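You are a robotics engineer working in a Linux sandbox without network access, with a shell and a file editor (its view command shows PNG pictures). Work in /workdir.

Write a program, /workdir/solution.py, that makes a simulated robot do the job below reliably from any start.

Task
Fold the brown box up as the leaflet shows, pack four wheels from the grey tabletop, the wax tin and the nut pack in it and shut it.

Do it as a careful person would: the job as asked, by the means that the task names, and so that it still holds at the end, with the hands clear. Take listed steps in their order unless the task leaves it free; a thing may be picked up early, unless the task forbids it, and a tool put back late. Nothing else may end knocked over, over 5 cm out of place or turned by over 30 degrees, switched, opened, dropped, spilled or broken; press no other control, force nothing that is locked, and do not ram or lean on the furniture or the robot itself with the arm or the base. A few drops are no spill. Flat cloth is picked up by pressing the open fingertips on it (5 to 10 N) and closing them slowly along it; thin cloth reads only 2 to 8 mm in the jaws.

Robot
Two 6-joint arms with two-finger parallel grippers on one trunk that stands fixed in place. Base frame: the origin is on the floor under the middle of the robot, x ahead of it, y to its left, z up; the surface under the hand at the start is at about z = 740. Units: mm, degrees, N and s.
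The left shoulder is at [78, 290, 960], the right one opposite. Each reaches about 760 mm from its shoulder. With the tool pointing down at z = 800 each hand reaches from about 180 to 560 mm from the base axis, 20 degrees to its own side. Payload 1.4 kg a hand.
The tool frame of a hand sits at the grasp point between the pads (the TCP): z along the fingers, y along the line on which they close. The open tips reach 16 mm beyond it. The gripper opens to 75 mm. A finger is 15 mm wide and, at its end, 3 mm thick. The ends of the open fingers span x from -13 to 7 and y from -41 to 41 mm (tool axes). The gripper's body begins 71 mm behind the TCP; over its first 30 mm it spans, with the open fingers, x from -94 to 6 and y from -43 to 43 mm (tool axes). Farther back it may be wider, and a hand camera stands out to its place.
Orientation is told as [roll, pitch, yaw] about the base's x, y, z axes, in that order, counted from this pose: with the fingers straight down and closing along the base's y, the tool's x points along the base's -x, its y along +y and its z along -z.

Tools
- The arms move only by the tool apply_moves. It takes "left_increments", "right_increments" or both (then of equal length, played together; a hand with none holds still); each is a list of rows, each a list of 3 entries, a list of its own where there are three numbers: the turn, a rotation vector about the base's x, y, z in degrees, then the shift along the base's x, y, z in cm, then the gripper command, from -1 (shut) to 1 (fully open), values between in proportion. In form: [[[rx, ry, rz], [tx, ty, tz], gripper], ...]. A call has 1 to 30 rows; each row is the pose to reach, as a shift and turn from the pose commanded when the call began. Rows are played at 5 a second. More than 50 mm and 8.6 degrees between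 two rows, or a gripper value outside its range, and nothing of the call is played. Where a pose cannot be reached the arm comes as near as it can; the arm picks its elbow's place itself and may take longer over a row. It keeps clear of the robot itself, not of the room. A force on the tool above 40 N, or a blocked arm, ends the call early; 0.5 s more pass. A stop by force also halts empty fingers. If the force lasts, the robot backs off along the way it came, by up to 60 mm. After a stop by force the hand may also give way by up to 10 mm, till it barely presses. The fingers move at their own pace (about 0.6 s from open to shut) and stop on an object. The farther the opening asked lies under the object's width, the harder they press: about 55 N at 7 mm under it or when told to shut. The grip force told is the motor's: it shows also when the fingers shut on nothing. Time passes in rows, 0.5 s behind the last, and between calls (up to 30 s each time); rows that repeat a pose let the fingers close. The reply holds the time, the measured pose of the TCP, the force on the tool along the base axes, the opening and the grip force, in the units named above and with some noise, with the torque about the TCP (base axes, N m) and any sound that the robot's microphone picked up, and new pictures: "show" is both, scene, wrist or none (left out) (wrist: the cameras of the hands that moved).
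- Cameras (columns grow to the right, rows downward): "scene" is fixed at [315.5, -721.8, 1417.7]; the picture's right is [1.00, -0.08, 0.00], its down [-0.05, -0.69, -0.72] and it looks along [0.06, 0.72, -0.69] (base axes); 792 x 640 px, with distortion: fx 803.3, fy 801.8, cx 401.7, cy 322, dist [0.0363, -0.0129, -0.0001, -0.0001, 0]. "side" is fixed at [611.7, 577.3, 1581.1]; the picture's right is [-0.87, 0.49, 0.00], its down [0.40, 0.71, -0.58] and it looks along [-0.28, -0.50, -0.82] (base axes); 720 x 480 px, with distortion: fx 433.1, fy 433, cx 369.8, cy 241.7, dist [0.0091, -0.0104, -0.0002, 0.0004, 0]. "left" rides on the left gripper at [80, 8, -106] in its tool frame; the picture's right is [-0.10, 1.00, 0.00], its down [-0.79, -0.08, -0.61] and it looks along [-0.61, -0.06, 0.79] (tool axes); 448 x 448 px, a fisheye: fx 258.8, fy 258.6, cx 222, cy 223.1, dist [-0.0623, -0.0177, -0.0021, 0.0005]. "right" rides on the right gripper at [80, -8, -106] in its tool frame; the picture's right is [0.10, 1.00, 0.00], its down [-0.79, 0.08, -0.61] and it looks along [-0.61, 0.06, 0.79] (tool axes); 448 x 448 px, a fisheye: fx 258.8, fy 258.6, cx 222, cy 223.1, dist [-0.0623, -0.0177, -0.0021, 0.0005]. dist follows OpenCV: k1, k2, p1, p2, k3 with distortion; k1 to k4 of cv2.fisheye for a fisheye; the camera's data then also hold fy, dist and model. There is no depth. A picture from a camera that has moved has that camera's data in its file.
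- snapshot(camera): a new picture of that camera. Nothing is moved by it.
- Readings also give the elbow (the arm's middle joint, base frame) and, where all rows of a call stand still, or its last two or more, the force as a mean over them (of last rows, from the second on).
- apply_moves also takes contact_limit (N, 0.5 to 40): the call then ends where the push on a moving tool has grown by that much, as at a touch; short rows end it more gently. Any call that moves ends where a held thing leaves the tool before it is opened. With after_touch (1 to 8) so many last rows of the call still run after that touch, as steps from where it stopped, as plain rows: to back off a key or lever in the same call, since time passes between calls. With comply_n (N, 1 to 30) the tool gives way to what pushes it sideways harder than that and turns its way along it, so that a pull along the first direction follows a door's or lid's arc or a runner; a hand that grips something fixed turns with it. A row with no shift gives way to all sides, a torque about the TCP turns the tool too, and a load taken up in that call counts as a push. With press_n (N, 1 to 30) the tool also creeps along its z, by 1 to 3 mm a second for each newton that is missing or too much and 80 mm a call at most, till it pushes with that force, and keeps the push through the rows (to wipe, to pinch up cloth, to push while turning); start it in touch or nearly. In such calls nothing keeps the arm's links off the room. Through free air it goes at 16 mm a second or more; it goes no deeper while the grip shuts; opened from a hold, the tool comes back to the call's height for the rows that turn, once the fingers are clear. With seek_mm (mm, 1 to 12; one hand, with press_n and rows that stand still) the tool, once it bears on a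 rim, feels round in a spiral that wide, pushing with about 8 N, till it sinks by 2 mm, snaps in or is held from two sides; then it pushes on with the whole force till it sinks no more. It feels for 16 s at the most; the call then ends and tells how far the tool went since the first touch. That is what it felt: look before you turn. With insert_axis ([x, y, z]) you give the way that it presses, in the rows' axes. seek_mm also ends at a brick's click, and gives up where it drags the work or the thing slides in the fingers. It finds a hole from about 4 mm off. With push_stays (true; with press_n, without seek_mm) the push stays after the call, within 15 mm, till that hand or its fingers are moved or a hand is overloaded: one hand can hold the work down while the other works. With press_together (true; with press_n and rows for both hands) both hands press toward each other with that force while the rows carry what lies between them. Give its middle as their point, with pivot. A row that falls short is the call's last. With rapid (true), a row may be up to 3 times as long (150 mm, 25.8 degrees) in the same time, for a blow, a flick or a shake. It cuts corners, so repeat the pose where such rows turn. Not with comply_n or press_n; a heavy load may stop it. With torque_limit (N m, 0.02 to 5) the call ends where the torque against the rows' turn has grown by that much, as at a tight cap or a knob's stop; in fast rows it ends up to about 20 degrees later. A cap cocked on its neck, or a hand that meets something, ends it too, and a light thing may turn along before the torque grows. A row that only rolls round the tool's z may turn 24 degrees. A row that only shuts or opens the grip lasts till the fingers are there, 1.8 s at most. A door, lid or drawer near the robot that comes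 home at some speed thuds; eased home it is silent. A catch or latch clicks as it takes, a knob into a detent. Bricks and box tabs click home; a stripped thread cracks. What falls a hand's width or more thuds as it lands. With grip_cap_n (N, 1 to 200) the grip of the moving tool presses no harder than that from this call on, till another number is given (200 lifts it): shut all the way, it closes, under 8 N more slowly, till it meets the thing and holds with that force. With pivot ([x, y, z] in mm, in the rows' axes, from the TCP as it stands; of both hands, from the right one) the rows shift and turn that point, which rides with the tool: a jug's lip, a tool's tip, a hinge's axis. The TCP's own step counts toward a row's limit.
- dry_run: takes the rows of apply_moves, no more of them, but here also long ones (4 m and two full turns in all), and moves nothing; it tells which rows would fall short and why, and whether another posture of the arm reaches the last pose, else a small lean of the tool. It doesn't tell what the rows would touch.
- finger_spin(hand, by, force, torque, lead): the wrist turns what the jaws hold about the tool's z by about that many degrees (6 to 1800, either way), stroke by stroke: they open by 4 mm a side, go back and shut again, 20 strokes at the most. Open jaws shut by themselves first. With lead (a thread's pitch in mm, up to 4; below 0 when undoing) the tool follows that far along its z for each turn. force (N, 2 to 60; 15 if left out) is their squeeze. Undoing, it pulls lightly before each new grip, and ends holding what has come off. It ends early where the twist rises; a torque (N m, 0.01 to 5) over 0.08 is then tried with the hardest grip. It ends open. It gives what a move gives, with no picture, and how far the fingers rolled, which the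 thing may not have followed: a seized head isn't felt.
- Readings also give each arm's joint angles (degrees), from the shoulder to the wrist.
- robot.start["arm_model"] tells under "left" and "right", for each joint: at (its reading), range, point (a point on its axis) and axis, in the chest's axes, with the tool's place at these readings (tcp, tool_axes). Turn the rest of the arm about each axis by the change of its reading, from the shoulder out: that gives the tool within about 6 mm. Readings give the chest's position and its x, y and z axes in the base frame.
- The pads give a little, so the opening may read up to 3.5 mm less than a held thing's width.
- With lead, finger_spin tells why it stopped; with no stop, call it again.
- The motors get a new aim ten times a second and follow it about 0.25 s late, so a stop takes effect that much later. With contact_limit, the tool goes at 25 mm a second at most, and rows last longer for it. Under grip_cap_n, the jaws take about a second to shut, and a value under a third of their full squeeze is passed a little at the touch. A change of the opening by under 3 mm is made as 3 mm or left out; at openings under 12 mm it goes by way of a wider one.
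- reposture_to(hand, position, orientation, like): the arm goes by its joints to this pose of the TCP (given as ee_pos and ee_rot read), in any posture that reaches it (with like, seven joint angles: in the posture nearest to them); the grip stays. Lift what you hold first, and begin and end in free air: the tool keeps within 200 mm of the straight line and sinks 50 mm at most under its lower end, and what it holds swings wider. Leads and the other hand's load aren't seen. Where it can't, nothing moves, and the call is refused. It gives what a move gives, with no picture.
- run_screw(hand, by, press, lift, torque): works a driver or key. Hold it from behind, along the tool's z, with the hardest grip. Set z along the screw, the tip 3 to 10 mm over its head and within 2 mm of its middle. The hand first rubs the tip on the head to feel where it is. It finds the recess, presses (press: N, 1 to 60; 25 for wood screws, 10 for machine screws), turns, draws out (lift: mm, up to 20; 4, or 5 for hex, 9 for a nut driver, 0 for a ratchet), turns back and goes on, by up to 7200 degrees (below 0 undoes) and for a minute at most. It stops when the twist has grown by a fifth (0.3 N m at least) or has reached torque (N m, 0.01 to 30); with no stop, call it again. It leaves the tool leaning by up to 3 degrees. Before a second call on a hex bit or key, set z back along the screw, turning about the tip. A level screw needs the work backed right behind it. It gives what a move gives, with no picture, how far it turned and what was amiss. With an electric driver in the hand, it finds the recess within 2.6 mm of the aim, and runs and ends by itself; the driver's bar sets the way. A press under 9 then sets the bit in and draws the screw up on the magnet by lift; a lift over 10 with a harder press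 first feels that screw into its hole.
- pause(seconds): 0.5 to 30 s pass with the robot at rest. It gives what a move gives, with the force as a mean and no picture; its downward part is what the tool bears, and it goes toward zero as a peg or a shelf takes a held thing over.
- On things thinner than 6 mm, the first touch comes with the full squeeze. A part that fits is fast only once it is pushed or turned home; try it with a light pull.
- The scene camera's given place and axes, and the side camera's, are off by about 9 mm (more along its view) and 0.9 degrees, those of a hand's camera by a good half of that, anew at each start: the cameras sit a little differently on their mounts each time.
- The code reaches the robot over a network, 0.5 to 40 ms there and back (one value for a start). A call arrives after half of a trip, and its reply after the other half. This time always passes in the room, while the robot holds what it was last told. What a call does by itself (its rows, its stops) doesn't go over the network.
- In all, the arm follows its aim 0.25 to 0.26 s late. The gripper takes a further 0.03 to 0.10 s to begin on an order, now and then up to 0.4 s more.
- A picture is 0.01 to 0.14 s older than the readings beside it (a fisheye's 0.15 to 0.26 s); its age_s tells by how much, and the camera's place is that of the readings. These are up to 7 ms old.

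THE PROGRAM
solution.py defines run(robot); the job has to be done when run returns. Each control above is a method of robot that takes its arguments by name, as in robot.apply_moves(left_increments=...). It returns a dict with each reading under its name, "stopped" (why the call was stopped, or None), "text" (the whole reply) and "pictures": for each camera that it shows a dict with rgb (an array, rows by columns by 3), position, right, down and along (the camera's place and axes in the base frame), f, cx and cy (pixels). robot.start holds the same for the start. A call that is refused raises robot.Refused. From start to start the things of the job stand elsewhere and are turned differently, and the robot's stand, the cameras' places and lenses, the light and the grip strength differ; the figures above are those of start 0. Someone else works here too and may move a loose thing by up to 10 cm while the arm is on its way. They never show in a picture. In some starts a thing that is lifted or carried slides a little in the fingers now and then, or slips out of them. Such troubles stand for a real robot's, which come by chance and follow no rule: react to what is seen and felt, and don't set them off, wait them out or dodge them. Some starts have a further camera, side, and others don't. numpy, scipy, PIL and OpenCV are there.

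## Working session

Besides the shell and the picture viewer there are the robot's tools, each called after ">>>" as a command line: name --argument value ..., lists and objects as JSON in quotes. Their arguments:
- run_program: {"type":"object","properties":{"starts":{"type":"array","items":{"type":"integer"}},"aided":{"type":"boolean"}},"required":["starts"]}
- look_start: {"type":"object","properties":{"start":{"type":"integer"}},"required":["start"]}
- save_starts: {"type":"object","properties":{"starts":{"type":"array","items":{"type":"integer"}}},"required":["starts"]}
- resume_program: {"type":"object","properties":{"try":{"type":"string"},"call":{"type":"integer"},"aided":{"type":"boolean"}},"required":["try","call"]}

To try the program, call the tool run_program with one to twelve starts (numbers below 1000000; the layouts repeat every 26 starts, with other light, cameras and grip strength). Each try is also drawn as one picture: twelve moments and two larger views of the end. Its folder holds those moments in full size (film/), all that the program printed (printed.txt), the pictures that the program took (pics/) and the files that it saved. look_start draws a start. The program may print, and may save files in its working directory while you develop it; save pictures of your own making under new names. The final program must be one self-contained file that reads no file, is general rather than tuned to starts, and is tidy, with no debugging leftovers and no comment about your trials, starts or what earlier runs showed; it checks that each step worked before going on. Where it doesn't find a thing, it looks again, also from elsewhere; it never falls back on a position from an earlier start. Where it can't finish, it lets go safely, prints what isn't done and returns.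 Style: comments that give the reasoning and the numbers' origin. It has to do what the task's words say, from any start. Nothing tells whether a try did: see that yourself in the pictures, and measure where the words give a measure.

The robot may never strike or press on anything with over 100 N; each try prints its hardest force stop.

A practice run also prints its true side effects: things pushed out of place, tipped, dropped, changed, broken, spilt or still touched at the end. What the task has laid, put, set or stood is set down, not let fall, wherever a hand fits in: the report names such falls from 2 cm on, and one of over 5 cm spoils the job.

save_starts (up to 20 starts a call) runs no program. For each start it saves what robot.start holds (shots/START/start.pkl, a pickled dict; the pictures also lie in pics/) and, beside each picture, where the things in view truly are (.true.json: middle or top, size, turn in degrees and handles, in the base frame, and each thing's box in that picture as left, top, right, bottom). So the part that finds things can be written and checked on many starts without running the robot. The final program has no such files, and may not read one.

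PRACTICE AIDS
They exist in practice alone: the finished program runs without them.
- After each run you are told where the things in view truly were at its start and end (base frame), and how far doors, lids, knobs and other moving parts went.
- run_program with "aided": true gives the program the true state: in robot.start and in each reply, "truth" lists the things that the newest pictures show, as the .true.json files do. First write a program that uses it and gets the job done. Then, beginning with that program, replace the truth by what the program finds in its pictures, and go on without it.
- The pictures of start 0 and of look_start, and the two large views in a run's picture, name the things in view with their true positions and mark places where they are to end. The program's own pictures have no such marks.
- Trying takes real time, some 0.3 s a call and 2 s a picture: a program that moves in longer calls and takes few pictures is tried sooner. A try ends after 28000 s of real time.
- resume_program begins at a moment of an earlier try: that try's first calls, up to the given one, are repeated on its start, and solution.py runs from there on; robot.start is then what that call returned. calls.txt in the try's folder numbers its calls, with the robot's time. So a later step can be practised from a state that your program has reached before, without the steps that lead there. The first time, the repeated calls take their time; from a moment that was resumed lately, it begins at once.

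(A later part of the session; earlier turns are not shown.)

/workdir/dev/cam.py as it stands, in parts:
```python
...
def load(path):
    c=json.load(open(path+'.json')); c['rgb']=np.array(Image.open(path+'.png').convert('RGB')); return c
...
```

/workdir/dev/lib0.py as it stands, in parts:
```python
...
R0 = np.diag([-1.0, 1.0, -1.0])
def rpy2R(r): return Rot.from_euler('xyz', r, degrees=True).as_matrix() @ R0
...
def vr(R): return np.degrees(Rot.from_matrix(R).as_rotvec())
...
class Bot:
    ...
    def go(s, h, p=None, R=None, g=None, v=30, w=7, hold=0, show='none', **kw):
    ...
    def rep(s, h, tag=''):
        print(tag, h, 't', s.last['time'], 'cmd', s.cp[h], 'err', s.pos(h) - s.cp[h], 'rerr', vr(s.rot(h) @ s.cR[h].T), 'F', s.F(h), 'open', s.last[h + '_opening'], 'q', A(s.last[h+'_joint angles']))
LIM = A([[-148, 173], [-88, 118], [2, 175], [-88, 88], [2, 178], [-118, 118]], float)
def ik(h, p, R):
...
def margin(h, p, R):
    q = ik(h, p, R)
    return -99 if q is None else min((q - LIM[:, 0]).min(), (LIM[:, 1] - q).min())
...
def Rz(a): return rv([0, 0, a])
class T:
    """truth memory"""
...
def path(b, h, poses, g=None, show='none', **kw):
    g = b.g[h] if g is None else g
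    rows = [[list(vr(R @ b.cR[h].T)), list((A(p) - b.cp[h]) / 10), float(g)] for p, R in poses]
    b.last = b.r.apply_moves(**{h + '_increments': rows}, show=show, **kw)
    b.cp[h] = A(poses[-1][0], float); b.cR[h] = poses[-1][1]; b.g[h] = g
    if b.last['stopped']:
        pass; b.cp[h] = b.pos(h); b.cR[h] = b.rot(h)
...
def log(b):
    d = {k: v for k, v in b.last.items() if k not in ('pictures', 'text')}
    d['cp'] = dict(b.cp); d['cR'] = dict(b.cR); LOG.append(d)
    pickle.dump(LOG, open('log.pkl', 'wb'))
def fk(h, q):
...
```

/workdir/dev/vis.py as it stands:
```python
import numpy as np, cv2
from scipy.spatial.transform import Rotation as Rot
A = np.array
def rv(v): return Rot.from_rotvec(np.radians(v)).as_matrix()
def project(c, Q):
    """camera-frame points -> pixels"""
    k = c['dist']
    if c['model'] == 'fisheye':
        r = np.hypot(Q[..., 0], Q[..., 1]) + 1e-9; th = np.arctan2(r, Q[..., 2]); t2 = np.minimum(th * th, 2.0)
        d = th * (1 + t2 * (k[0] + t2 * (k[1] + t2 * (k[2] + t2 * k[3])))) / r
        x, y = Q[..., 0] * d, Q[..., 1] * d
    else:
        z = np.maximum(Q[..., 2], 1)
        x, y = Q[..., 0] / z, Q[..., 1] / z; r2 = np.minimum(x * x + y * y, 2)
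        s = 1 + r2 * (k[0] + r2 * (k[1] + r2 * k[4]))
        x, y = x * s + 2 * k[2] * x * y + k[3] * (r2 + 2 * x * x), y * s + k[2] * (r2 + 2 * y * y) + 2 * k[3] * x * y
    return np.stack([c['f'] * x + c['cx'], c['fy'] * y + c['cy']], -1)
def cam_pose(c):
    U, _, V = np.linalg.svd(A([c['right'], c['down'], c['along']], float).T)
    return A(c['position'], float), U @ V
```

View /workdir/dev/v.png

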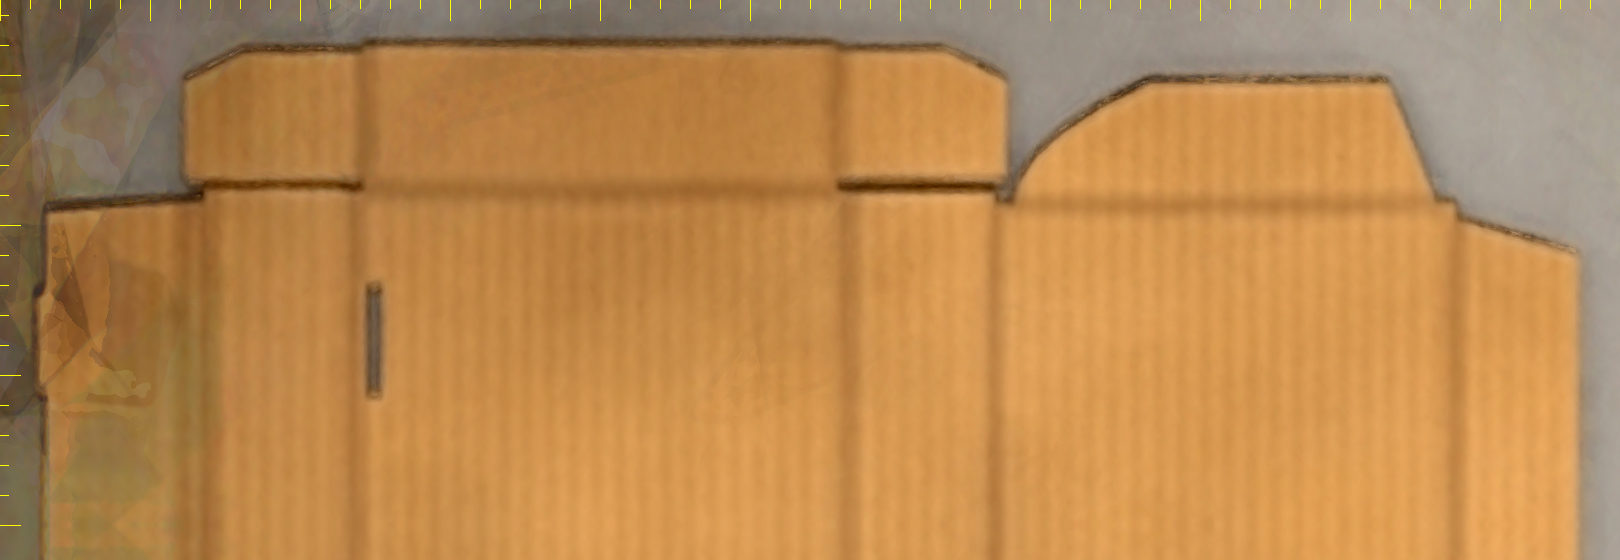

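```bash
cd /workdir; cat > dev/model.py <<'E'
from vis import *
from scipy.ndimage import map_coordinates
THICK = 3.0
def _panels():
    out = {}
    def add(name, parent, pivot, axis, poly):
        out[name] = dict(parent=parent, pivot=A([*pivot, THICK / 2]), axis=A([*axis, 0.0]), poly=A(poly, float))
    def both(half): return half + [(x, -y) for x, y in half[::-1]]
    add('base', None, (0, 0), (0, 0), both([(-81.5, 111.5), (81.5, 111.5)]))
    add('front', 'base', (-81.5, 0), (0, 1), both([(-131.5, 111.5), (-81.5, 111.5)]))
    add('rim', 'front', (-131.5, 0), (0, 1), both([(-138, 108.7), (-131.5, 109)]))
    add('inner', 'rim', (-138, 0), (0, 1), both([(-185.8, 105), (-138, 108.7)]))
    add('back', 'base', (81.5, 0), (0, -1), both([(81.5, 111.5), (131.3, 111.5)]))
    add('lid', 'back', (131.3, 0), (0, -1), both([(131.3, 108.3), (284.5, 108.3)]))
    add('flap', 'lid', (285, 0), (0, -1), both([(284.5, 103.2), (325.3, 91)]))
    for n, s in (('L', 1), ('R', -1)):
        def m(p): return [(x, s * y) for x, y in p]
        add('side' + n, 'base', (0, s * 111.5), (s, 0), m([(-78.5, 111.5), (-78.5, 161), (78.5, 161), (78.5, 111.5)]))
        add('fear' + n, 'side' + n, (-78.3, 0), (0, 1), m([(-78.5, 114.3), (-139, 114.3), (-139, 149), (-119, 159), (-78.5, 159)]))
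        add('bear' + n, 'side' + n, (78.3, 0), (0, -1), m([(78.5, 114.3), (134.2, 114.3), (134.2, 149), (114.2, 159), (78.5, 159)]))
        add('wing' + n, 'lid', (0, s * 107), (s, 0), m([(137.5, 108.3), (144, 122.5), (153, 132), (181, 148.3), (262, 148.3), (277.5, 108.3)]))
    for p in out.values():
        q = p['poly']; r = np.roll(q, -1, 0)
        if (q[:, 0] * r[:, 1] - q[:, 1] * r[:, 0]).sum() < 0: p['poly'] = q = q[::-1]; r = np.roll(q, -1, 0)
        d = (r - q) / np.linalg.norm(r - q, axis=1)[:, None]
        p['normals'] = np.stack([d[:, 1], -d[:, 0]], 1); p['offsets'] = (p['normals'] * q).sum(1)
    return out
PANELS = _panels()
NAMES = list(PANELS)
def panel_frames(ang):
    F = {'base': (np.eye(3), np.zeros(3))}
    for n in NAMES[1:]:
        p = PANELS[n]; R, t = F[p['parent']]; H = rv(p['axis'] * ang.get(n, 0.0))
        F[n] = (R @ H, R @ (p['pivot'] - H @ p['pivot']) + t)
    return F
def _samples(step=6):
    S = []
    for i, n in enumerate(NAMES):
        q = PANELS[n]['poly']
        for a, b, nr in zip(q, np.roll(q, -1, 0), PANELS[n]['normals']):
            L = np.linalg.norm(b - a); k = int(round((L - 4) / step))
            for t in (np.arange(k) + .5) / max(k, 1): S.append([i, *(a + (b - a) * (2 + t * (L - 4)) / L), *nr])
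    return A(S)
SAMPLES = _samples()
def first_hit(F, eye, pts):
    """panel that the ray from eye through each point meets first (-1: none) and how far along (1 = the point)"""
    best = np.full(len(pts), np.inf); who = np.full(len(pts), -1)
    for i, n in enumerate(NAMES):
        R, t = F[n]; e = (eye - t) @ R; d = (pts - eye) @ R
        for z in (0, THICK):
            s = (z - e[2]) / np.where(np.abs(d[:, 2]) < 1e-9, 1e-9, d[:, 2])
            xy = e[:2] + d[:, :2] * s[:, None]
            ok = (s > 0) & (s < best) & (xy @ PANELS[n]['normals'].T <= PANELS[n]['offsets'] + 0.3).all(1)
            best[ok] = s[ok]; who[ok] = i
    return who, best
def edge_points(F, eye):
    """visible outline samples in the box frame: panel, point, tangent, outward, kind (-1 against the background, else the panel behind)"""
    idx = SAMPLES[:, 0].astype(int)
    Rs = A([F[n][0] for n in NAMES])[idx]; ts = A([F[n][1] for n in NAMES])[idx]
    up = np.einsum('ij,ij->i', eye - ts, Rs[:, :, 2]) > THICK / 2
    flat = np.c_[SAMPLES[:, 1:3], up * THICK]
    P = np.einsum('ijk,ik->ij', Rs, flat) + ts
    N = np.einsum('ijk,ik->ij', Rs[:, :, :2], SAMPLES[:, 3:5]); Tn = np.cross(Rs[:, :, 2], N)
    view = P - eye; dist = np.linalg.norm(view, axis=1); view /= dist[:, None]
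    out = np.cross(Tn, view); out /= np.linalg.norm(out, axis=1)[:, None] + 1e-9
    facing = np.einsum('ij,ij->i', out, N); out *= np.sign(facing)[:, None]
    inside, _ = first_hit(F, eye, P - 1.5 * out); outside, s = first_hit(F, eye, P + 4.5 * out)
    keep = (inside == idx) & (np.abs(facing) > .15) & (outside != idx) & ((outside < 0) | (s * dist > dist + 8))
    return idx[keep], flat[keep], P[keep], Tn[keep], out[keep], outside[keep]
E
cat > dev/e1.py <<'E'
def run(robot):
    b = Bot(robot); tr = T(); tr.up(robot.start)
    rng = np.random.default_rng(1)
    c = A(tr.box['centre']); c[2] = 740
    data = []
    def keep(h):
        data.append((h, {k: v for k, v in b.last.items() if k not in ('pictures', 'text')}, b.last['pictures'][h], b.cp[h], b.cR[h]))
    for h, o, sg in (('right', 'left', -1), ('left', 'right', 1)):
        b.go(o, [300, -sg * 450, 960], R0, v=40)
        n = 0
        while n < 22:
            p = c + rng.uniform([-20, -110, 90], [150, 110, 170]) + [0, sg * 60, 0]
            R = rv([0, 0, rng.uniform(-70, 70)]) @ rv([-sg * rng.uniform(-15, 45), rng.uniform(-30, 20), 0]) @ R0
            W = p - R @ A([44, 0, 166]); cam = p + R @ A([90, 0, -110])
            if margin(h, p, R) < 8 or cam[0] < 220 or W[0] < 260: continue
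            if min(margin(h, b.cp[h] + (p - b.cp[h]) * t, rv(vr(R @ b.cR[h].T) * t) @ b.cR[h]) for t in np.linspace(.1, 1, 10)) < 2: continue
            b.go(h, p, R, g=rng.choice([-1, 0, 1]), hold=3, v=40, show='wrist'); keep(h); n += 1
    pickle.dump((robot.start['truth'], data), open('cal.pkl', 'wb'))
E
cat dev/lib0.py dev/e1.py > solution.py
```

```text
(no output)
```

>>> run_program --starts '[24,2]' --aided true

```text
start 24: the program ran to its end; ended at 136 s after 46 calls; force stops 0; side effects: none; picture: runs/012_start24/film.png
truly, at the start (base frame, mm): brown box middle [340.0, -43.0, 742.0], turned -83.0 degrees; wheel middle [318.0, 181.0, 754.0], turned -80.0 degrees; brown box inside top [341.0, -42.0, 743.0], turned -83.0 degrees; wheel middle [361.0, 320.0, 754.0], turned -74.0 degrees; wheel middle [463.0, 341.0, 754.0], turned -44.0 degrees; wheel middle [414.0, 187.0, 754.0], turned -52.0 degrees; wax tin middle [570.0, -275.0, 753.0], turned -9.0 degrees; nut pack middle [399.0, -339.0, 751.0], turned -177.0 degrees; brown box front wall middle [234.0, -56.0, 741.0], turned to 0.0 degrees (shut 90.0, open 0.0); brown box wall top middle [206.0, -59.0, 741.0], turned to 0.0 degrees (shut 90.0, open 0.0); brown box inner wall middle [179.0, -62.0, 741.0], turned to 0.0 degrees (shut 90.0, open 0.0); brown box right front ear middle [250.0, -191.0, 742.0], turned to 0.0 degrees (shut 90.0, open 0.0); brown box right side middle [356.0, -178.0, 742.0], turned to -0.0 degrees (shut 90.0, open 0.0); brown box left front ear middle [216.0, 79.0, 742.0], turned to 0.0 degrees (shut 90.0, open 0.0); brown box left side middle [323.0, 93.0, 742.0], turned to -0.0 degrees (shut 90.0, open 0.0); brown box back wall middle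 [445.0, -29.0, 742.0], turned to -0.0 degrees (shut 90.0, open 0.0)
truly, at the end (base frame, mm): brown box middle [340.0, -43.0, 742.0], turned -83.0 degrees; wheel middle [318.0, 181.0, 754.0], turned -80.0 degrees; brown box inside top [341.0, -42.0, 743.0], turned -83.0 degrees; wheel middle [361.0, 320.0, 754.0], turned -74.0 degrees; wheel middle [463.0, 341.0, 754.0], turned -44.0 degrees; wheel middle [414.0, 187.0, 754.0], turned -52.0 degrees; wax tin middle [570.0, -275.0, 753.0], turned -9.0 degrees; nut pack middle [399.0, -339.0, 751.0], turned -177.0 degrees; brown box left back ear middle [428.0, 105.0, 742.0], turned to 0.0 degrees (shut 90.0, open 0.0); brown box left lid wing middle [533.0, 108.0, 741.0], turned to 0.0 degrees (shut 90.0, open 0.0); brown box left side middle [323.0, 93.0, 742.0], turned to -0.0 degrees (shut 90.0, open 0.0); brown box back wall middle [445.0, -29.0, 742.0], turned to -0.0 degrees (shut 90.0, open 0.0); brown box lid middle [545.0, -17.0, 741.0], turned to 0.0 degrees (shut 90.0, open 0.0); brown box lid flap middle [641.0, -5.0, 741.0], turned to 0.0 degrees (shut 90.0, open 0.0); brown box left front ear middle [216.0, 79.0, 742.0], turned to 0.0 degrees (shut 90.0, open 0.0); leaflet middle [653.0, 344.0, 873.0], turned -92.0 degrees
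truly, parts that move: brown box front wall turns from 90 (shut) to 0 (open) degrees: 0 at the start, 0 to 0 on the way, 0 at the end; brown box wall top turns from 90 (shut) to 0 (open) degrees: 0 at the start, 0 to 0 on the way, 0 at the end; brown box inner wall turns from 90 (shut) to 0 (open) degrees: 0 at the start, 0 to 0 on the way, 0 at the end; brown box right front ear turns from 90 (shut) to 0 (open) degrees: 0 at the start, 0 to 0 on the way, 0 at the end; brown box right side turns from 90 (shut) to 0 (open) degrees: -0 at the start, -0 to -0 on the way, -0 at the end; brown box left front ear turns from 90 (shut) to 0 (open) degrees: 0 at the start, 0 to 0 on the way, 0 at the end; brown box left side turns from 90 (shut) to 0 (open) degrees: -0 at the start, -0 to -0 on the way, -0 at the end; brown box back wall turns from 90 (shut) to 0 (open) degrees: -0 at the start, -0 to -0 on the way, -0 at the end

start 2: the program ran to its end; ended at 126 s after 46 calls; force stops 0; side effects: none; picture: runs/012_start2/film.png
truly, at the start (base frame, mm): brown box middle [391.0, -73.0, 741.0], turned -100.0 degrees; wheel middle [236.0, 221.0, 754.0], turned -43.0 degrees; brown box inside top [393.0, -74.0, 743.0], turned -100.0 degrees; wheel middle [469.0, 265.0, 754.0], turned -3.0 degrees; wheel middle [338.0, 185.0, 754.0], turned -84.0 degrees; wheel middle [209.0, 109.0, 754.0], turned -122.0 degrees; wax tin middle [295.0, -365.0, 753.0], turned -146.0 degrees; nut pack middle [498.0, -422.0, 751.0], turned -37.0 degrees; brown box left front ear middle [310.0, 80.0, 741.0], turned to -0.0 degrees (shut 90.0, open 0.0); brown box front wall middle [287.0, -55.0, 741.0], turned to -0.0 degrees (shut 90.0, open 0.0); brown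 box wall top middle [259.0, -50.0, 741.0], turned to -0.0 degrees (shut 90.0, open 0.0); brown box right front ear middle [261.0, -188.0, 741.0], turned to -0.0 degrees (shut 90.0, open 0.0); brown box inner wall middle [232.0, -45.0, 741.0], turned to -0.0 degrees (shut 90.0, open 0.0); brown box right side middle [367.0, -207.0, 741.0], turned to 0.0 degrees (shut 90.0, open 0.0); brown box left side middle [415.0, 61.0, 741.0], turned to 0.0 degrees (shut 90.0, open 0.0); brown box back wall middle [496.0, -92.0, 741.0], turned to -0.0 degrees (shut 90.0, open 0.0)
truly, at the end (base frame, mm): brown box middle [391.0, -73.0, 741.0], turned -100.0 degrees; wheel middle [236.0, 221.0, 754.0], turned -43.0 degrees; brown box inside top [393.0, -74.0, 743.0], turned -100.0 degrees; wheel middle [469.0, 265.0, 754.0], turned -3.0 degrees; wheel middle [338.0, 185.0, 754.0], turned -84.0 degrees; wheel middle [209.0, 109.0, 754.0], turned -122.0 degrees; wax tin middle [295.0, -365.0, 753.0], turned -146.0 degrees; nut pack middle [498.0, -422.0, 751.0], turned -37.0 degrees; brown box left side middle [415.0, 61.0, 741.0], turned to 0.0 degrees (shut 90.0, open 0.0); brown box left back ear middle [519.0, 42.0, 741.0], turned to 0.0 degrees (shut 90.0, open 0.0); brown box left front ear middle [310.0, 80.0, 741.0], turned to -0.0 degrees (shut 90.0, open 0.0); brown box back wall middle [496.0, -92.0, 741.0], turned to -0.0 degrees (shut 90.0, open 0.0); brown box front wall middle [287.0, -55.0, 741.0], turned to -0.0 degrees (shut 90.0, open 0.0); brown box wall top middle [259.0, -50.0, 741.0], turned to -0.0 degrees (shut 90.0, open 0.0); brown box left lid wing middle [621.0, 13.0, 741.0], turned to 0.0 degrees (shut 90.0, open 0.0); brown box inner wall middle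 [232.0, -45.0, 741.0], turned to -0.0 degrees (shut 90.0, open 0.0)
truly, parts that move: brown box left front ear turns from 90 (shut) to 0 (open) degrees: -0 at the start, -0 to -0 on the way, -0 at the end; brown box front wall turns from 90 (shut) to 0 (open) degrees: -0 at the start, -0 to -0 on the way, -0 at the end; brown box wall top turns from 90 (shut) to 0 (open) degrees: -0 at the start, -0 to -0 on the way, -0 at the end; brown box right front ear turns from 90 (shut) to 0 (open) degrees: -0 at the start, -0 to -0 on the way, -0 at the end; brown box inner wall turns from 90 (shut) to 0 (open) degrees: -0 at the start, -0 to -0 on the way, -0 at the end; brown box right side turns from 90 (shut) to 0 (open) degrees: 0 at the start, 0 to 0 on the way, 0 at the end; brown box left side turns from 90 (shut) to 0 (open) degrees: 0 at the start, 0 to 0 on the way, 0 at the end; brown box back wall turns from 90 (shut) to 0 (open) degrees: -0 at the start, -0 to -0 on the way, -0 at the end
```

```bash
cd /workdir; cat > dev/fit1.py <<'E'
import sys; sys.path.insert(0,'dev')
from model import *
from lib0 import fk, rpy2R, vr, ik
import pickle
from PIL import Image
from scipy.optimize import least_squares
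np.set_printoptions(precision=1, suppress=True, linewidth=200)
def fit(c,o,Q):
    p,R=cam_pose(c); F=panel_frames({})
    im=c['rgb'].astype(np.float32);f=cv2.GaussianBlur(im[...,0]-1.1*im[...,2],(0,0),0.7); lum=cv2.GaussianBlur(im.mean(2),(0,0),.7)
    x=np.zeros(6); tcp=p+R[:,2]*140
    def pose(x): 
        D=rv(x[3:]); return tcp+x[:3]+D@(p-tcp), D@R
    def pr(x,P):
        a,b=pose(x); return project(c,(P@Q.T+o-a)@b)
    for rad in (30,20,12,6,4,3,3):
        idx,flat,P,Tn,N,kind=edge_points(F,(pose(x)[0]-o)@Q)
        u=pr(x,P);m=(kind<0)&(np.hypot(*(u-[c['cx'],c['cy']]).T)<235)&(u>4).all(1)&(u<443).all(1)
        P,Tn,N,u=P[m],Tn[m],N[m],u[m]
        n=pr(x,P+N)-u;t=pr(x,P+Tn)-u;t/=np.linalg.norm(t,axis=1)[:,None];n-=t*(n*t).sum(1)[:,None];n/=np.linalg.norm(n,axis=1)[:,None]
        ss=np.arange(-rad-4,rad+4.1,.25);U=u[:,None]+n[:,None]*ss[None,:,None]
        v=map_coordinates(f,[U[...,1],U[...,0]],order=1,mode='nearest');l=map_coordinates(lum,[U[...,1],U[...,0]],order=1,mode='nearest')
        g=(v[:,14:-18]-v[:,18:-14])*(l[:,32:]>75);k=g.argmax(1);ok=g.max(1)>8
        tgt=u+n*ss[16:-16][k][:,None]
        r=least_squares(lambda x:np.r_[((pr(x,P)-tgt)*n).sum(1)[ok],x/[8,8,8,4,4,4]*0.5],x,loss='cauchy',f_scale=max(.5,rad/6));x=r.x
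    res=r.fun[:-6]; inl=np.abs(res)<1
    return x,pose(x),inl.sum(),len(P),res[inl].std(),u,np.linalg.inv(r.jac.T@r.jac)
if __name__=='__main__':
  for run in ('012_start24','012_start2'):
    truth,data=pickle.load(open(f'runs/{run}/cal.pkl','rb'))
    tb=[t for t in truth if t['name']=='brown box'][0];Q=rv([0,0,tb['yaw']+90]);o=A(tb['centre'][:2]+[740.])
    out=[];ims=[]
    for h,r,c,cp,cR in data:
        x,(p,R),ni,n,sd,u,C=fit(c,o,Q)
        out.append((h,r,c,p,R,ni,C,cp,cR,x))
        if run.endswith('24') and len(out)%3==0: print(h,x,ni,n,round(sd,2),np.sqrt(np.diag(C)),np.delete(r[h+'_joint angles'],2))
        im=c['rgb'].copy()
        for a in u: cv2.circle(im,tuple(np.round(a).astype(int)),0,(0,255,0),-1)
        ims.append(im)
    pickle.dump(out,open(f'dev/fit_{run}.pkl','wb'))
    Image.fromarray(np.vstack([np.hstack(ims[0:4]),np.hstack(ims[22:26])])).save('dev/v.png')
E
time python3 dev/fit1.py
```

```text
right [ 7.1 -1.1  3.1  0.1 -0.  -3.3] 95 98 0.22 [1.1 3.5 4.4 0.5 0.8 0.7] [ 22.1  26.   98.2  40.5 105.9  70.9]
right [ 3.2  3.  -0.4 -1.1 -0.1 -3.5] 117 261 0.3 [1.1 2.4 0.7 0.6 0.3 0.2] [35.3 40.7 72.4 78.2 85.4 21.2]
right [ 9.2 -6.2  0.7  0.1  0.9 -3.4] 97 114 0.26 [1.2 2.4 2.5 0.5 0.5 0.4] [ 16.7  26.2 107.9  22.2  82.1  87.4]
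right [ 8.1 -3.5  0.5 -0.9 -0.5 -3.2] 91 93 0.26 [1.1 1.9 1.1 0.8 0.4 0.2] [16.2 31.4 91.6 56.1 99.1 84.6]
right [ 1.2  0.7  3.1  0.4  1.2 -3.8] 108 237 0.27 [1.  0.8 1.  0.3 0.2 0.1] [ 24.4  25.1 101.3  52.3  77.4   2. ]
right [-0.5 -1.5  0.4  1.   2.3 -2.9] 141 153 0.35 [1.1 1.1 0.8 0.3 0.1 0.2] [23.3 27.  92.3 36.  73.9  0.8]
right [ 1.2 -2.5 -1.1 -0.2  1.7 -3.5] 122 154 0.26 [0.7 1.7 0.8 0.3 0.2 0.2] [36.4 35.1 83.4 45.  77.  12.2]
left [ 5.4 -1.  -7.8  3.  -3.2 -2.5] 118 134 0.29 [0.8 1.8 0.4 0.4 0.2 0.2] [27.2 51.7 55.8 49.  64.5 47.1]
left [ 3.2  1.8  2.2  3.5 -0.4 -3.3] 102 111 0.29 [1.  2.8 2.1 0.3 0.5 0.5] [ 38.   42.9  73.4  57.2 115.1  75.9]
left [ 6.6 -2.3 -2.4  2.9 -2.8 -3. ] 103 123 0.23 [2.8 2.3 0.7 0.5 0.3 0.5] [ 41.6  48.1  69.8  42.2  86.9 -21.1]
left [ 2.5  0.3  3.8  3.7 -0.  -3.2] 86 95 0.29 [1.1 1.8 3.1 0.3 0.7 0.4] [ 31.8  34.4  82.8  51.9 116.9  55.6]
left [ 0.   1.2 -4.2  3.5 -2.1 -3.2] 116 153 0.29 [1.1 1.3 0.4 0.3 0.1 0.2] [ 39.8  31.7  95.1  29.7  95.1 100.7]
left [ 6.2 -2.6 -4.   2.3 -3.2 -3.4] 170 254 0.3 [0.9 0.4 0.6 0.1 0.1 0.1] [ 26.6  18.2 105.4  43.9  62.7 -15. ]
left [ 6.7 -4.  -2.2  2.1 -2.1 -4.2] 158 223 0.3 [0.9 0.4 1.3 0.2 0.1 0.1] [ 22.8  48.   57.9  71.4  75.9 -25.1]
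real	0m7.204s
user	0m7.085s
sys	0m0.222s
```

View /workdir/dev/v.png

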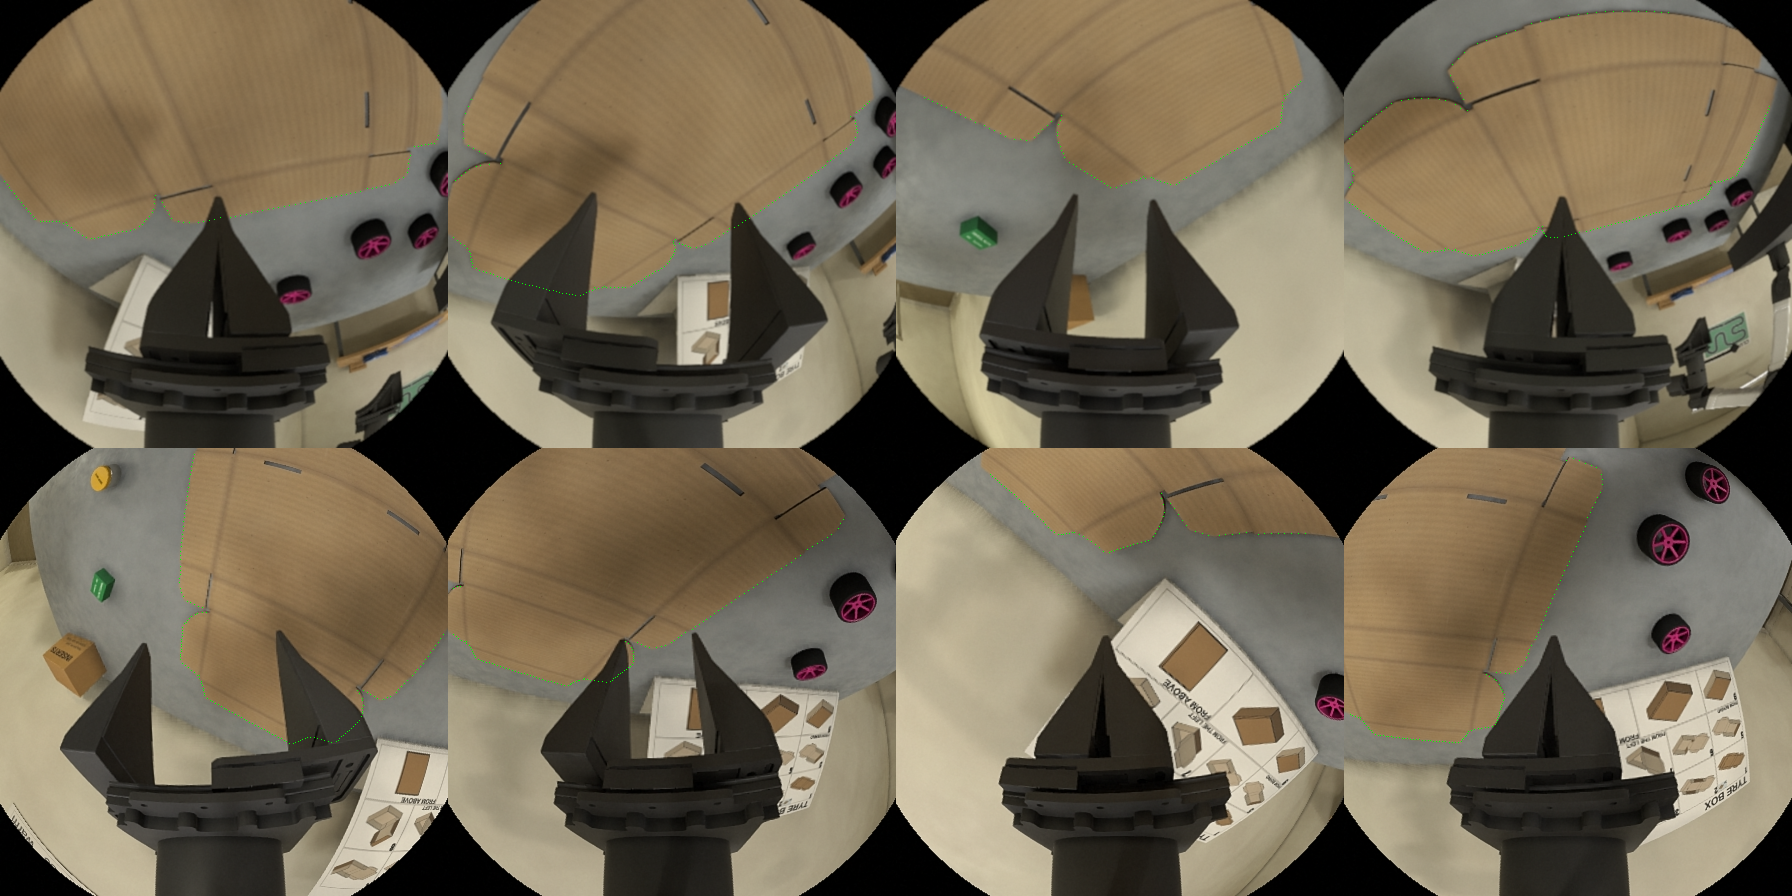

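```bash
cd /workdir; cat > dev/fit2.py <<'E'
import sys; sys.path.insert(0,'dev')
from model import *
from lib0 import fk, rpy2R, vr, ik
import pickle
from scipy.optimize import least_squares
np.set_printoptions(precision=2, suppress=True, linewidth=220)
def grav(h,q):
    p,R,pts,axs=fk(h,q)
    ms=[(1,1.47,(pts[1]+pts[2])/2),(2,0.98,(pts[2]+pts[3])/2),(3,0.47,(pts[3]+pts[4])/2+np.cross(axs[3],pts[4]-pts[3])*-0.4),(4,0.4,pts[4]),(5,0.7,p+R@A([-40,0,-85]))]
    return A([sum(m*9.81*(axs[j]@np.cross((c-pts[j])/1000,[0,0,-1])) for k,m,c in ms if k>=j) for j in range(6)])
for run in ('012_start24','012_start2'):
  D=pickle.load(open(f'dev/fit_{run}.pkl','rb'))
  for h in ('right','left'):
    d=[e for e in D if e[0]==h and e[5]>60]
    pre=[]
    for _,r,c,p,R,ni,C,cp,cR,x in d:
        tp,tR=A(r[h+'_ee_pos']),rpy2R(r[h+'_ee_rot']); q=ik(h,tp,tR); p0,R0_=cam_pose(c)
        dq=ik(h,cp,cR)-q
        pre.append((q,tR.T@(p0-tp),tR.T@R0_,grav(h,q),p,R,np.linalg.cholesky(np.linalg.inv(C*.25+np.diag([.3,.3,.3,.1,.1,.1])**2)).T,dq))
    def res(x,mode,raw=False):
        out=[]
        for q,mp,mR,g,p,R,W,dq in pre:
            qq=q+x[:6]
            if mode>0: qq=qq+x[15:21]*g
            if mode>1: qq=qq+x[21:27]*np.tanh(g/.1)
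            if mode>2: qq=qq+x[27:33]*np.tanh(dq/.2)
            a,b,_,_=fk(h,qq); P=a+b@(mp+x[6:9]); Rc=b@rv(x[9:12])@mR
            B=rv([0,0,x[14]]); o=A([360,-50,740]); P=B@(P-o)+o+[x[12],x[13],0]; Rc=B@Rc
            e=np.r_[(p+R[:,2]*140)-(P+Rc[:,2]*140),vr(R@Rc.T)]
            out.append(e if raw else W@e)
        if raw: return A(out)
        return np.r_[np.concatenate(out),x/np.r_[[3]*6,[5]*3,[.6]*3,.5,.5,.3,[.3,.3,.3,1.5,1.5,1.5],[.7]*12]]
    for mode in range(4):
        r=least_squares(res,np.zeros(33),args=(mode,),loss='soft_l1')
        e=res(r.x,mode,True)
        print(run,h,mode,len(d),'cost %.0f'%r.cost,'mad',np.median(np.abs(e),0)*1.48)
        if mode in(0,3): print('   off',r.x[:6],'mount',r.x[6:12], *(('\n   flex',r.x[15:21],'lash',r.x[21:27],'dir',r.x[27:]) if mode else ()))
E
time python3 dev/fit2.py
```

```text
012_start24 right 0 22 cost 166 mad [1.2  1.3  1.72 0.46 0.12 0.11]
   off [-0.97 -0.25  0.76  0.88  0.06  2.71] mount [ 0.    5.15  0.49 -0.89 -0.59 -0.02]
012_start24 right 1 22 cost 119 mad [0.85 0.54 0.91 0.28 0.16 0.15]
012_start24 right 2 22 cost 103 mad [0.53 0.53 0.76 0.31 0.09 0.14]
012_start24 right 3 22 cost 82 mad [0.41 0.8  0.73 0.22 0.08 0.15]
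   off [-0.85 -1.35 -0.44  1.02  0.24  3.18] mount [ 0.2   4.12  1.31 -0.88 -0.67 -0.02] 
   flex [-0.    0.13  0.16  0.52 -2.12  0.21] lash [-0.   -0.07 -0.02  0.15  0.48  0.57] dir [-0.15  0.02  0.14  0.12 -0.03 -0.02]
012_start24 left 0 22 cost 138 mad [0.87 1.73 1.46 0.22 0.06 0.17]
   off [ 0.46 -0.29  1.16 -0.93  2.6  -3.72] mount [-3.45  0.73 -0.45 -0.15 -0.1   0.09]
012_start24 left 1 22 cost 118 mad [0.93 1.29 1.4  0.13 0.13 0.19]
012_start24 left 2 22 cost 115 mad [0.91 1.26 1.34 0.1  0.13 0.15]
012_start24 left 3 22 cost 83 mad [0.61 1.09 1.1  0.17 0.12 0.16]
   off [ 0.57 -0.89  1.39 -0.76  2.61 -3.63] mount [-2.65  1.28  1.72 -0.13 -0.16  0.06] 
   flex [ 0.    0.07 -0.18  0.61 -0.21  0.26] lash [ 0.   -0.05  0.07  0.14  0.08  0.88] dir [-0.21 -0.08 -0.01 -0.01 -0.07 -0.07]
012_start2 right 0 22 cost 154 mad [0.96 1.98 1.52 0.24 0.12 0.18]
   off [ 0.28 -0.26  0.26 -3.47  1.    4.05] mount [-1.4   3.04  4.58 -0.4  -0.12  0.04]
012_start2 right 1 22 cost 115 mad [1.07 1.43 1.06 0.15 0.13 0.22]
012_start2 right 2 22 cost 100 mad [0.81 1.11 0.91 0.12 0.14 0.11]
012_start2 right 3 22 cost 82 mad [0.53 0.88 0.74 0.11 0.14 0.05]
   off [ 0.35 -1.89  0.7  -3.48  1.01  4.3 ] mount [-0.97  2.44  6.21 -0.34 -0.29  0.05] 
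   flex [-0.    0.13 -0.04  0.36 -1.02  0.18] lash [-0.   -0.09  0.04  0.12  0.31  0.48] dir [-0.15 -0.05 -0.   -0.04 -0.01 -0.06]
012_start2 left 0 22 cost 133 mad [0.97 1.16 1.55 0.21 0.13 0.23]
   off [0.4  0.1  0.41 0.21 1.97 1.73] mount [-1.82  4.69 -4.98 -0.72 -0.49 -0.16]
012_start2 left 1 22 cost 112 mad [0.92 0.95 0.94 0.14 0.11 0.21]
012_start2 left 2 22 cost 94 mad [0.97 0.79 1.12 0.15 0.11 0.18]
012_start2 left 3 22 cost 62 mad [0.56 0.33 0.93 0.12 0.08 0.11]
   off [ 0.36 -0.56 -0.01  0.16  1.88  1.82] mount [-1.17  5.14 -4.71 -0.74 -0.53 -0.19] 
   flex [ 0.    0.06  0.04  0.22 -0.52  0.31] lash [ 0.   -0.03 -0.    0.18  0.22  1.61] dir [-0.18  0.    0.01 -0.01 -0.01 -0.04]
real	0m27.492s
user	0m27.633s
sys	0m0.048s
```

```bash
cd /workdir; cat > dev/fing.py <<'E'
import sys; sys.path.insert(0,'dev')
from model import *
from lib0 import fk, rpy2R, vr, ik
import pickle
from PIL import Image
np.set_printoptions(precision=1, suppress=True, linewidth=220)
MO={('012_start24','right'):[0.2,4.12,1.31,-0.88,-0.67,-0.02],('012_start24','left'):[-2.65,1.28,1.72,-0.13,-0.16,0.06],('012_start2','right'):[-0.97,2.44,6.21,-0.34,-0.29,0.05],('012_start2','left'):[-1.17,5.14,-4.71,-0.74,-0.53,-0.19]}
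rows=[]
for (run,h),mo in MO.items():
    D=[e for e in pickle.load(open(f'dev/fit_{run}.pkl','rb')) if e[0]==h and e[1][h+'_opening']>70]
    _,r,c=D[0][:3]; tp,tR=A(r[h+'_ee_pos']),rpy2R(r[h+'_ee_rot']); p0,R0_=cam_pose(c)
    mp,mR=tR.T@(p0-tp),tR.T@R0_; print(mp.round(2).tolist(),mR.round(3).tolist(),len(D))
    mp=mp+mo[:3]; mR=rv(mo[3:])@mR
    im=np.max([e[2]['rgb'] for e in D],0)
    Y,Z=np.meshgrid(np.arange(-90,90,.2),np.arange(25,-65,-.2))
    m=project(c,(np.stack([Y*0+7,Y,Z],-1)-mp)@mR).astype(np.float32)
    a=cv2.remap(im,m[...,0],m[...,1],cv2.INTER_CUBIC); a=(255*(a/255.)**.6).astype(np.uint8)
    for y in (-37.5,37.5): cv2.line(a,(int((y+90)*5),0),(int((y+90)*5),449),(255,0,0),1)
    for y in range(-90,90,10): cv2.line(a,(int((y+90)*5),0),(int((y+90)*5),10),(0,0,255),1)
    for z in (16,0,-20,-40): cv2.line(a,(0,int((25-z)*5)),(900,int((25-z)*5)),(255,0,0),1)
    rows.append(a)
Image.fromarray(np.vstack([np.hstack(rows[:2]),np.hstack(rows[2:])])).save('dev/v.png')
E
python3 dev/fing.py
```

```text
[80.13, -6.77, -105.07] [[0.099, -0.787, -0.608], [0.995, 0.078, 0.061], [-0.001, -0.611, 0.791]] 12
[80.22, 7.09, -105.64] [[-0.096, -0.787, -0.61], [0.995, -0.076, -0.059], [-0.0, -0.613, 0.79]] 10
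[80.01, -9.32, -105.86] [[0.098, -0.786, -0.611], [0.995, 0.078, 0.059], [0.001, -0.614, 0.79]] 9
[78.51, 7.98, -106.34] [[-0.099, -0.787, -0.609], [0.995, -0.078, -0.061], [0.0, -0.612, 0.791]] 7
```

View /workdir/dev/v.png

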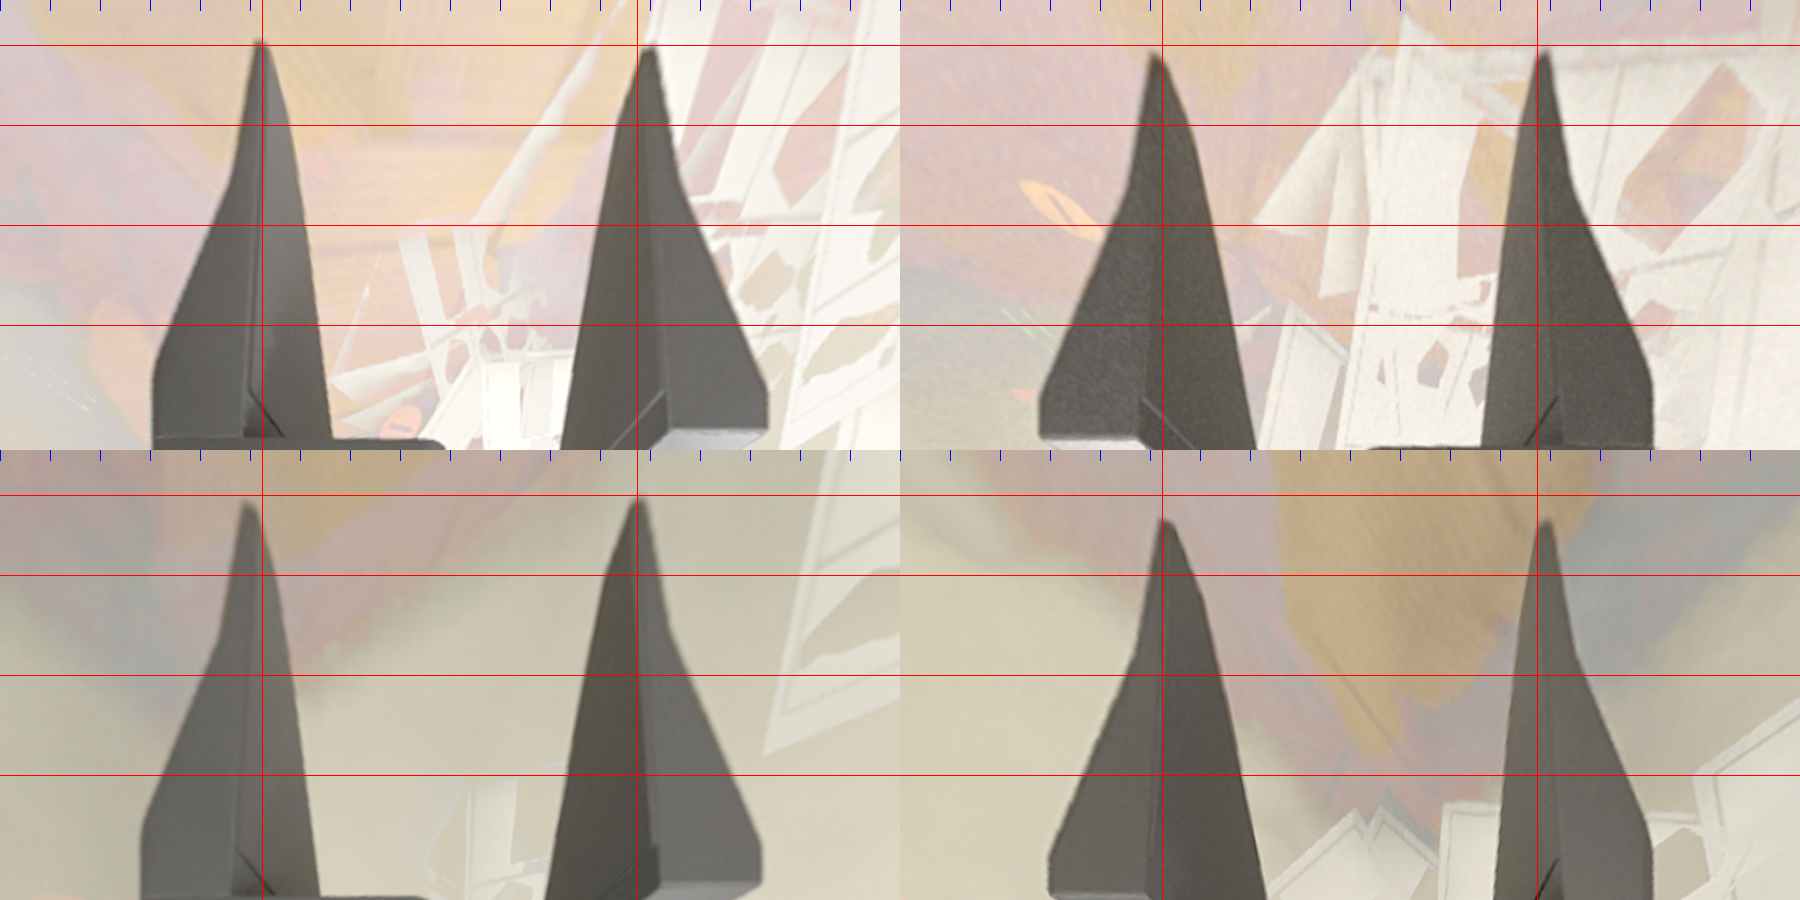

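```bash
cd /workdir
python3 -c "
import sys; sys.path.insert(0,'dev')
from lib0 import *
np.set_printoptions(precision=2)
K=A([80,80,80,10,10,10.]);fr=A([.6,1,1,.1,.1,.1])
for run in ('010','011'):
  L=pickle.load(open('runs/%s_start24/log.pkl'%run,'rb'))
  for d in L[3:]:
    h='right';tp,tR=A(d[h+'_ee_pos']),rpy2R(d[h+'_ee_rot'])
    q=ik(h,tp,tR); p,R,pts,axs=fk(h,q); tip=p+R@A([5,-15,16])
    J=np.cross(axs,(tip-pts)/1000)
    tau=K*np.radians(ik(h,d['cp'][h],d['cR'][h])-q)
    F=np.linalg.lstsq(J/fr[:,None],tau/fr,rcond=None)[0]
    a={t['name'][10:]:t['now'] for t in d.get('truth',[]) if 'now' in t}
    print(run,a.get('right side'),a.get('right back ear'),'F',Rz(-7)@F,'res',tau-J@F)
"
```

```text
010 -0.0 0.1 F [  5.08  12.63 -17.82] res [ 0.91 -0.91  0.17  0.    0.05  0.02]
010 0.0 0.1 F [-0.18  7.87  0.6 ] res [ 1.07 -1.02  0.27  0.    0.06  0.01]
010 8.3 0.1 F [-1.22  7.6   3.5 ] res [ 0.93 -0.7  -0.12  0.01  0.06  0.04]
010 0.0 0.1 F [-0.89 -0.35  4.67] res [-0.14  0.32 -0.29  0.   -0.01 -0.02]
010 0.0 0.1 F [-0.53 -0.68  2.75] res [ 0.51 -0.27 -0.74  0.01  0.02 -0.03]
010 0.0 0.1 F [-0.41 -0.66  2.22] res [ 0.6  -0.42 -0.67  0.01  0.03 -0.02]
010 0.0 0.1 F [-0.33 -0.76  1.72] res [ 0.74 -0.6  -0.73  0.02  0.04  0.01]
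010 0.0 0.1 F [-0.06  0.14  0.19] res [-0.06  0.7  -0.94  0.01 -0.03 -0.1 ]
010 0.0 0.1 F [ 0.26  0.17 -1.67] res [ 0.61  0.41 -1.41  0.02  0.04  0.04]
010 0.0 0.1 F [  1.97   9.36 -10.51] res [ 0.2  -0.14  0.13  0.    0.02  0.05]
010 2.8 0.1 F [-1.14  7.48  3.52] res [ 0.38 -0.28  0.27 -0.    0.04  0.06]
010 11.8 0.1 F [-1.65  7.58  5.49] res [ 0.26 -0.24  0.27 -0.    0.03  0.07]
010 0.0 0.1 F [-0.29  0.01  4.44] res [-0.54  0.21  0.34 -0.01 -0.03 -0.03]
010 0.0 0.1 F [-0.03 -0.27  3.7 ] res [-0.16 -0.08  0.37 -0.01 -0.02 -0.04]
010 0.0 0.1 F [-0.03 -0.3   3.43] res [-0.14  0.05  0.12 -0.   -0.02 -0.04]
010 0.0 0.1 F [ 0.05 -0.46  3.01] res [ 0.03 -0.19  0.3  -0.01 -0.   -0.02]
010 0.0 0.1 F [ 0.16  0.37 -0.12] res [-0.91  0.74 -0.08 -0.   -0.09 -0.16]
011 -0.0 0.0 F [ 1.93  6.95 -6.44] res [ 0.82 -0.64  0.22  0.    0.07  0.06]
011 0.0 0.7 F [-1.05  5.57  2.37] res [ 1.01 -0.6  -0.01  0.01  0.09  0.08]
011 3.2 7.8 F [-1.16  5.99  2.62] res [ 0.78 -0.48  0.06  0.    0.07  0.07]
011 7.3 15.3 F [-1.02  6.2   2.27] res [ 0.8  -0.7   0.5  -0.    0.07  0.08]
011 10.0 24.8 F [-0.91  6.46  1.69] res [ 0.74 -0.72  0.62 -0.    0.07  0.08]
011 13.4 34.2 F [-0.98  6.42  1.43] res [ 0.77 -0.76  0.65 -0.    0.08  0.09]
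011 0.1 12.9 F [-0.56 -0.06  2.74] res [-0.18 -0.28  0.84 -0.01  0.    0.06]
011 0.1 12.9 F [-0.26 -0.96  3.28] res [ 0.07  0.06 -0.22  0.   -0.03 -0.11]
```

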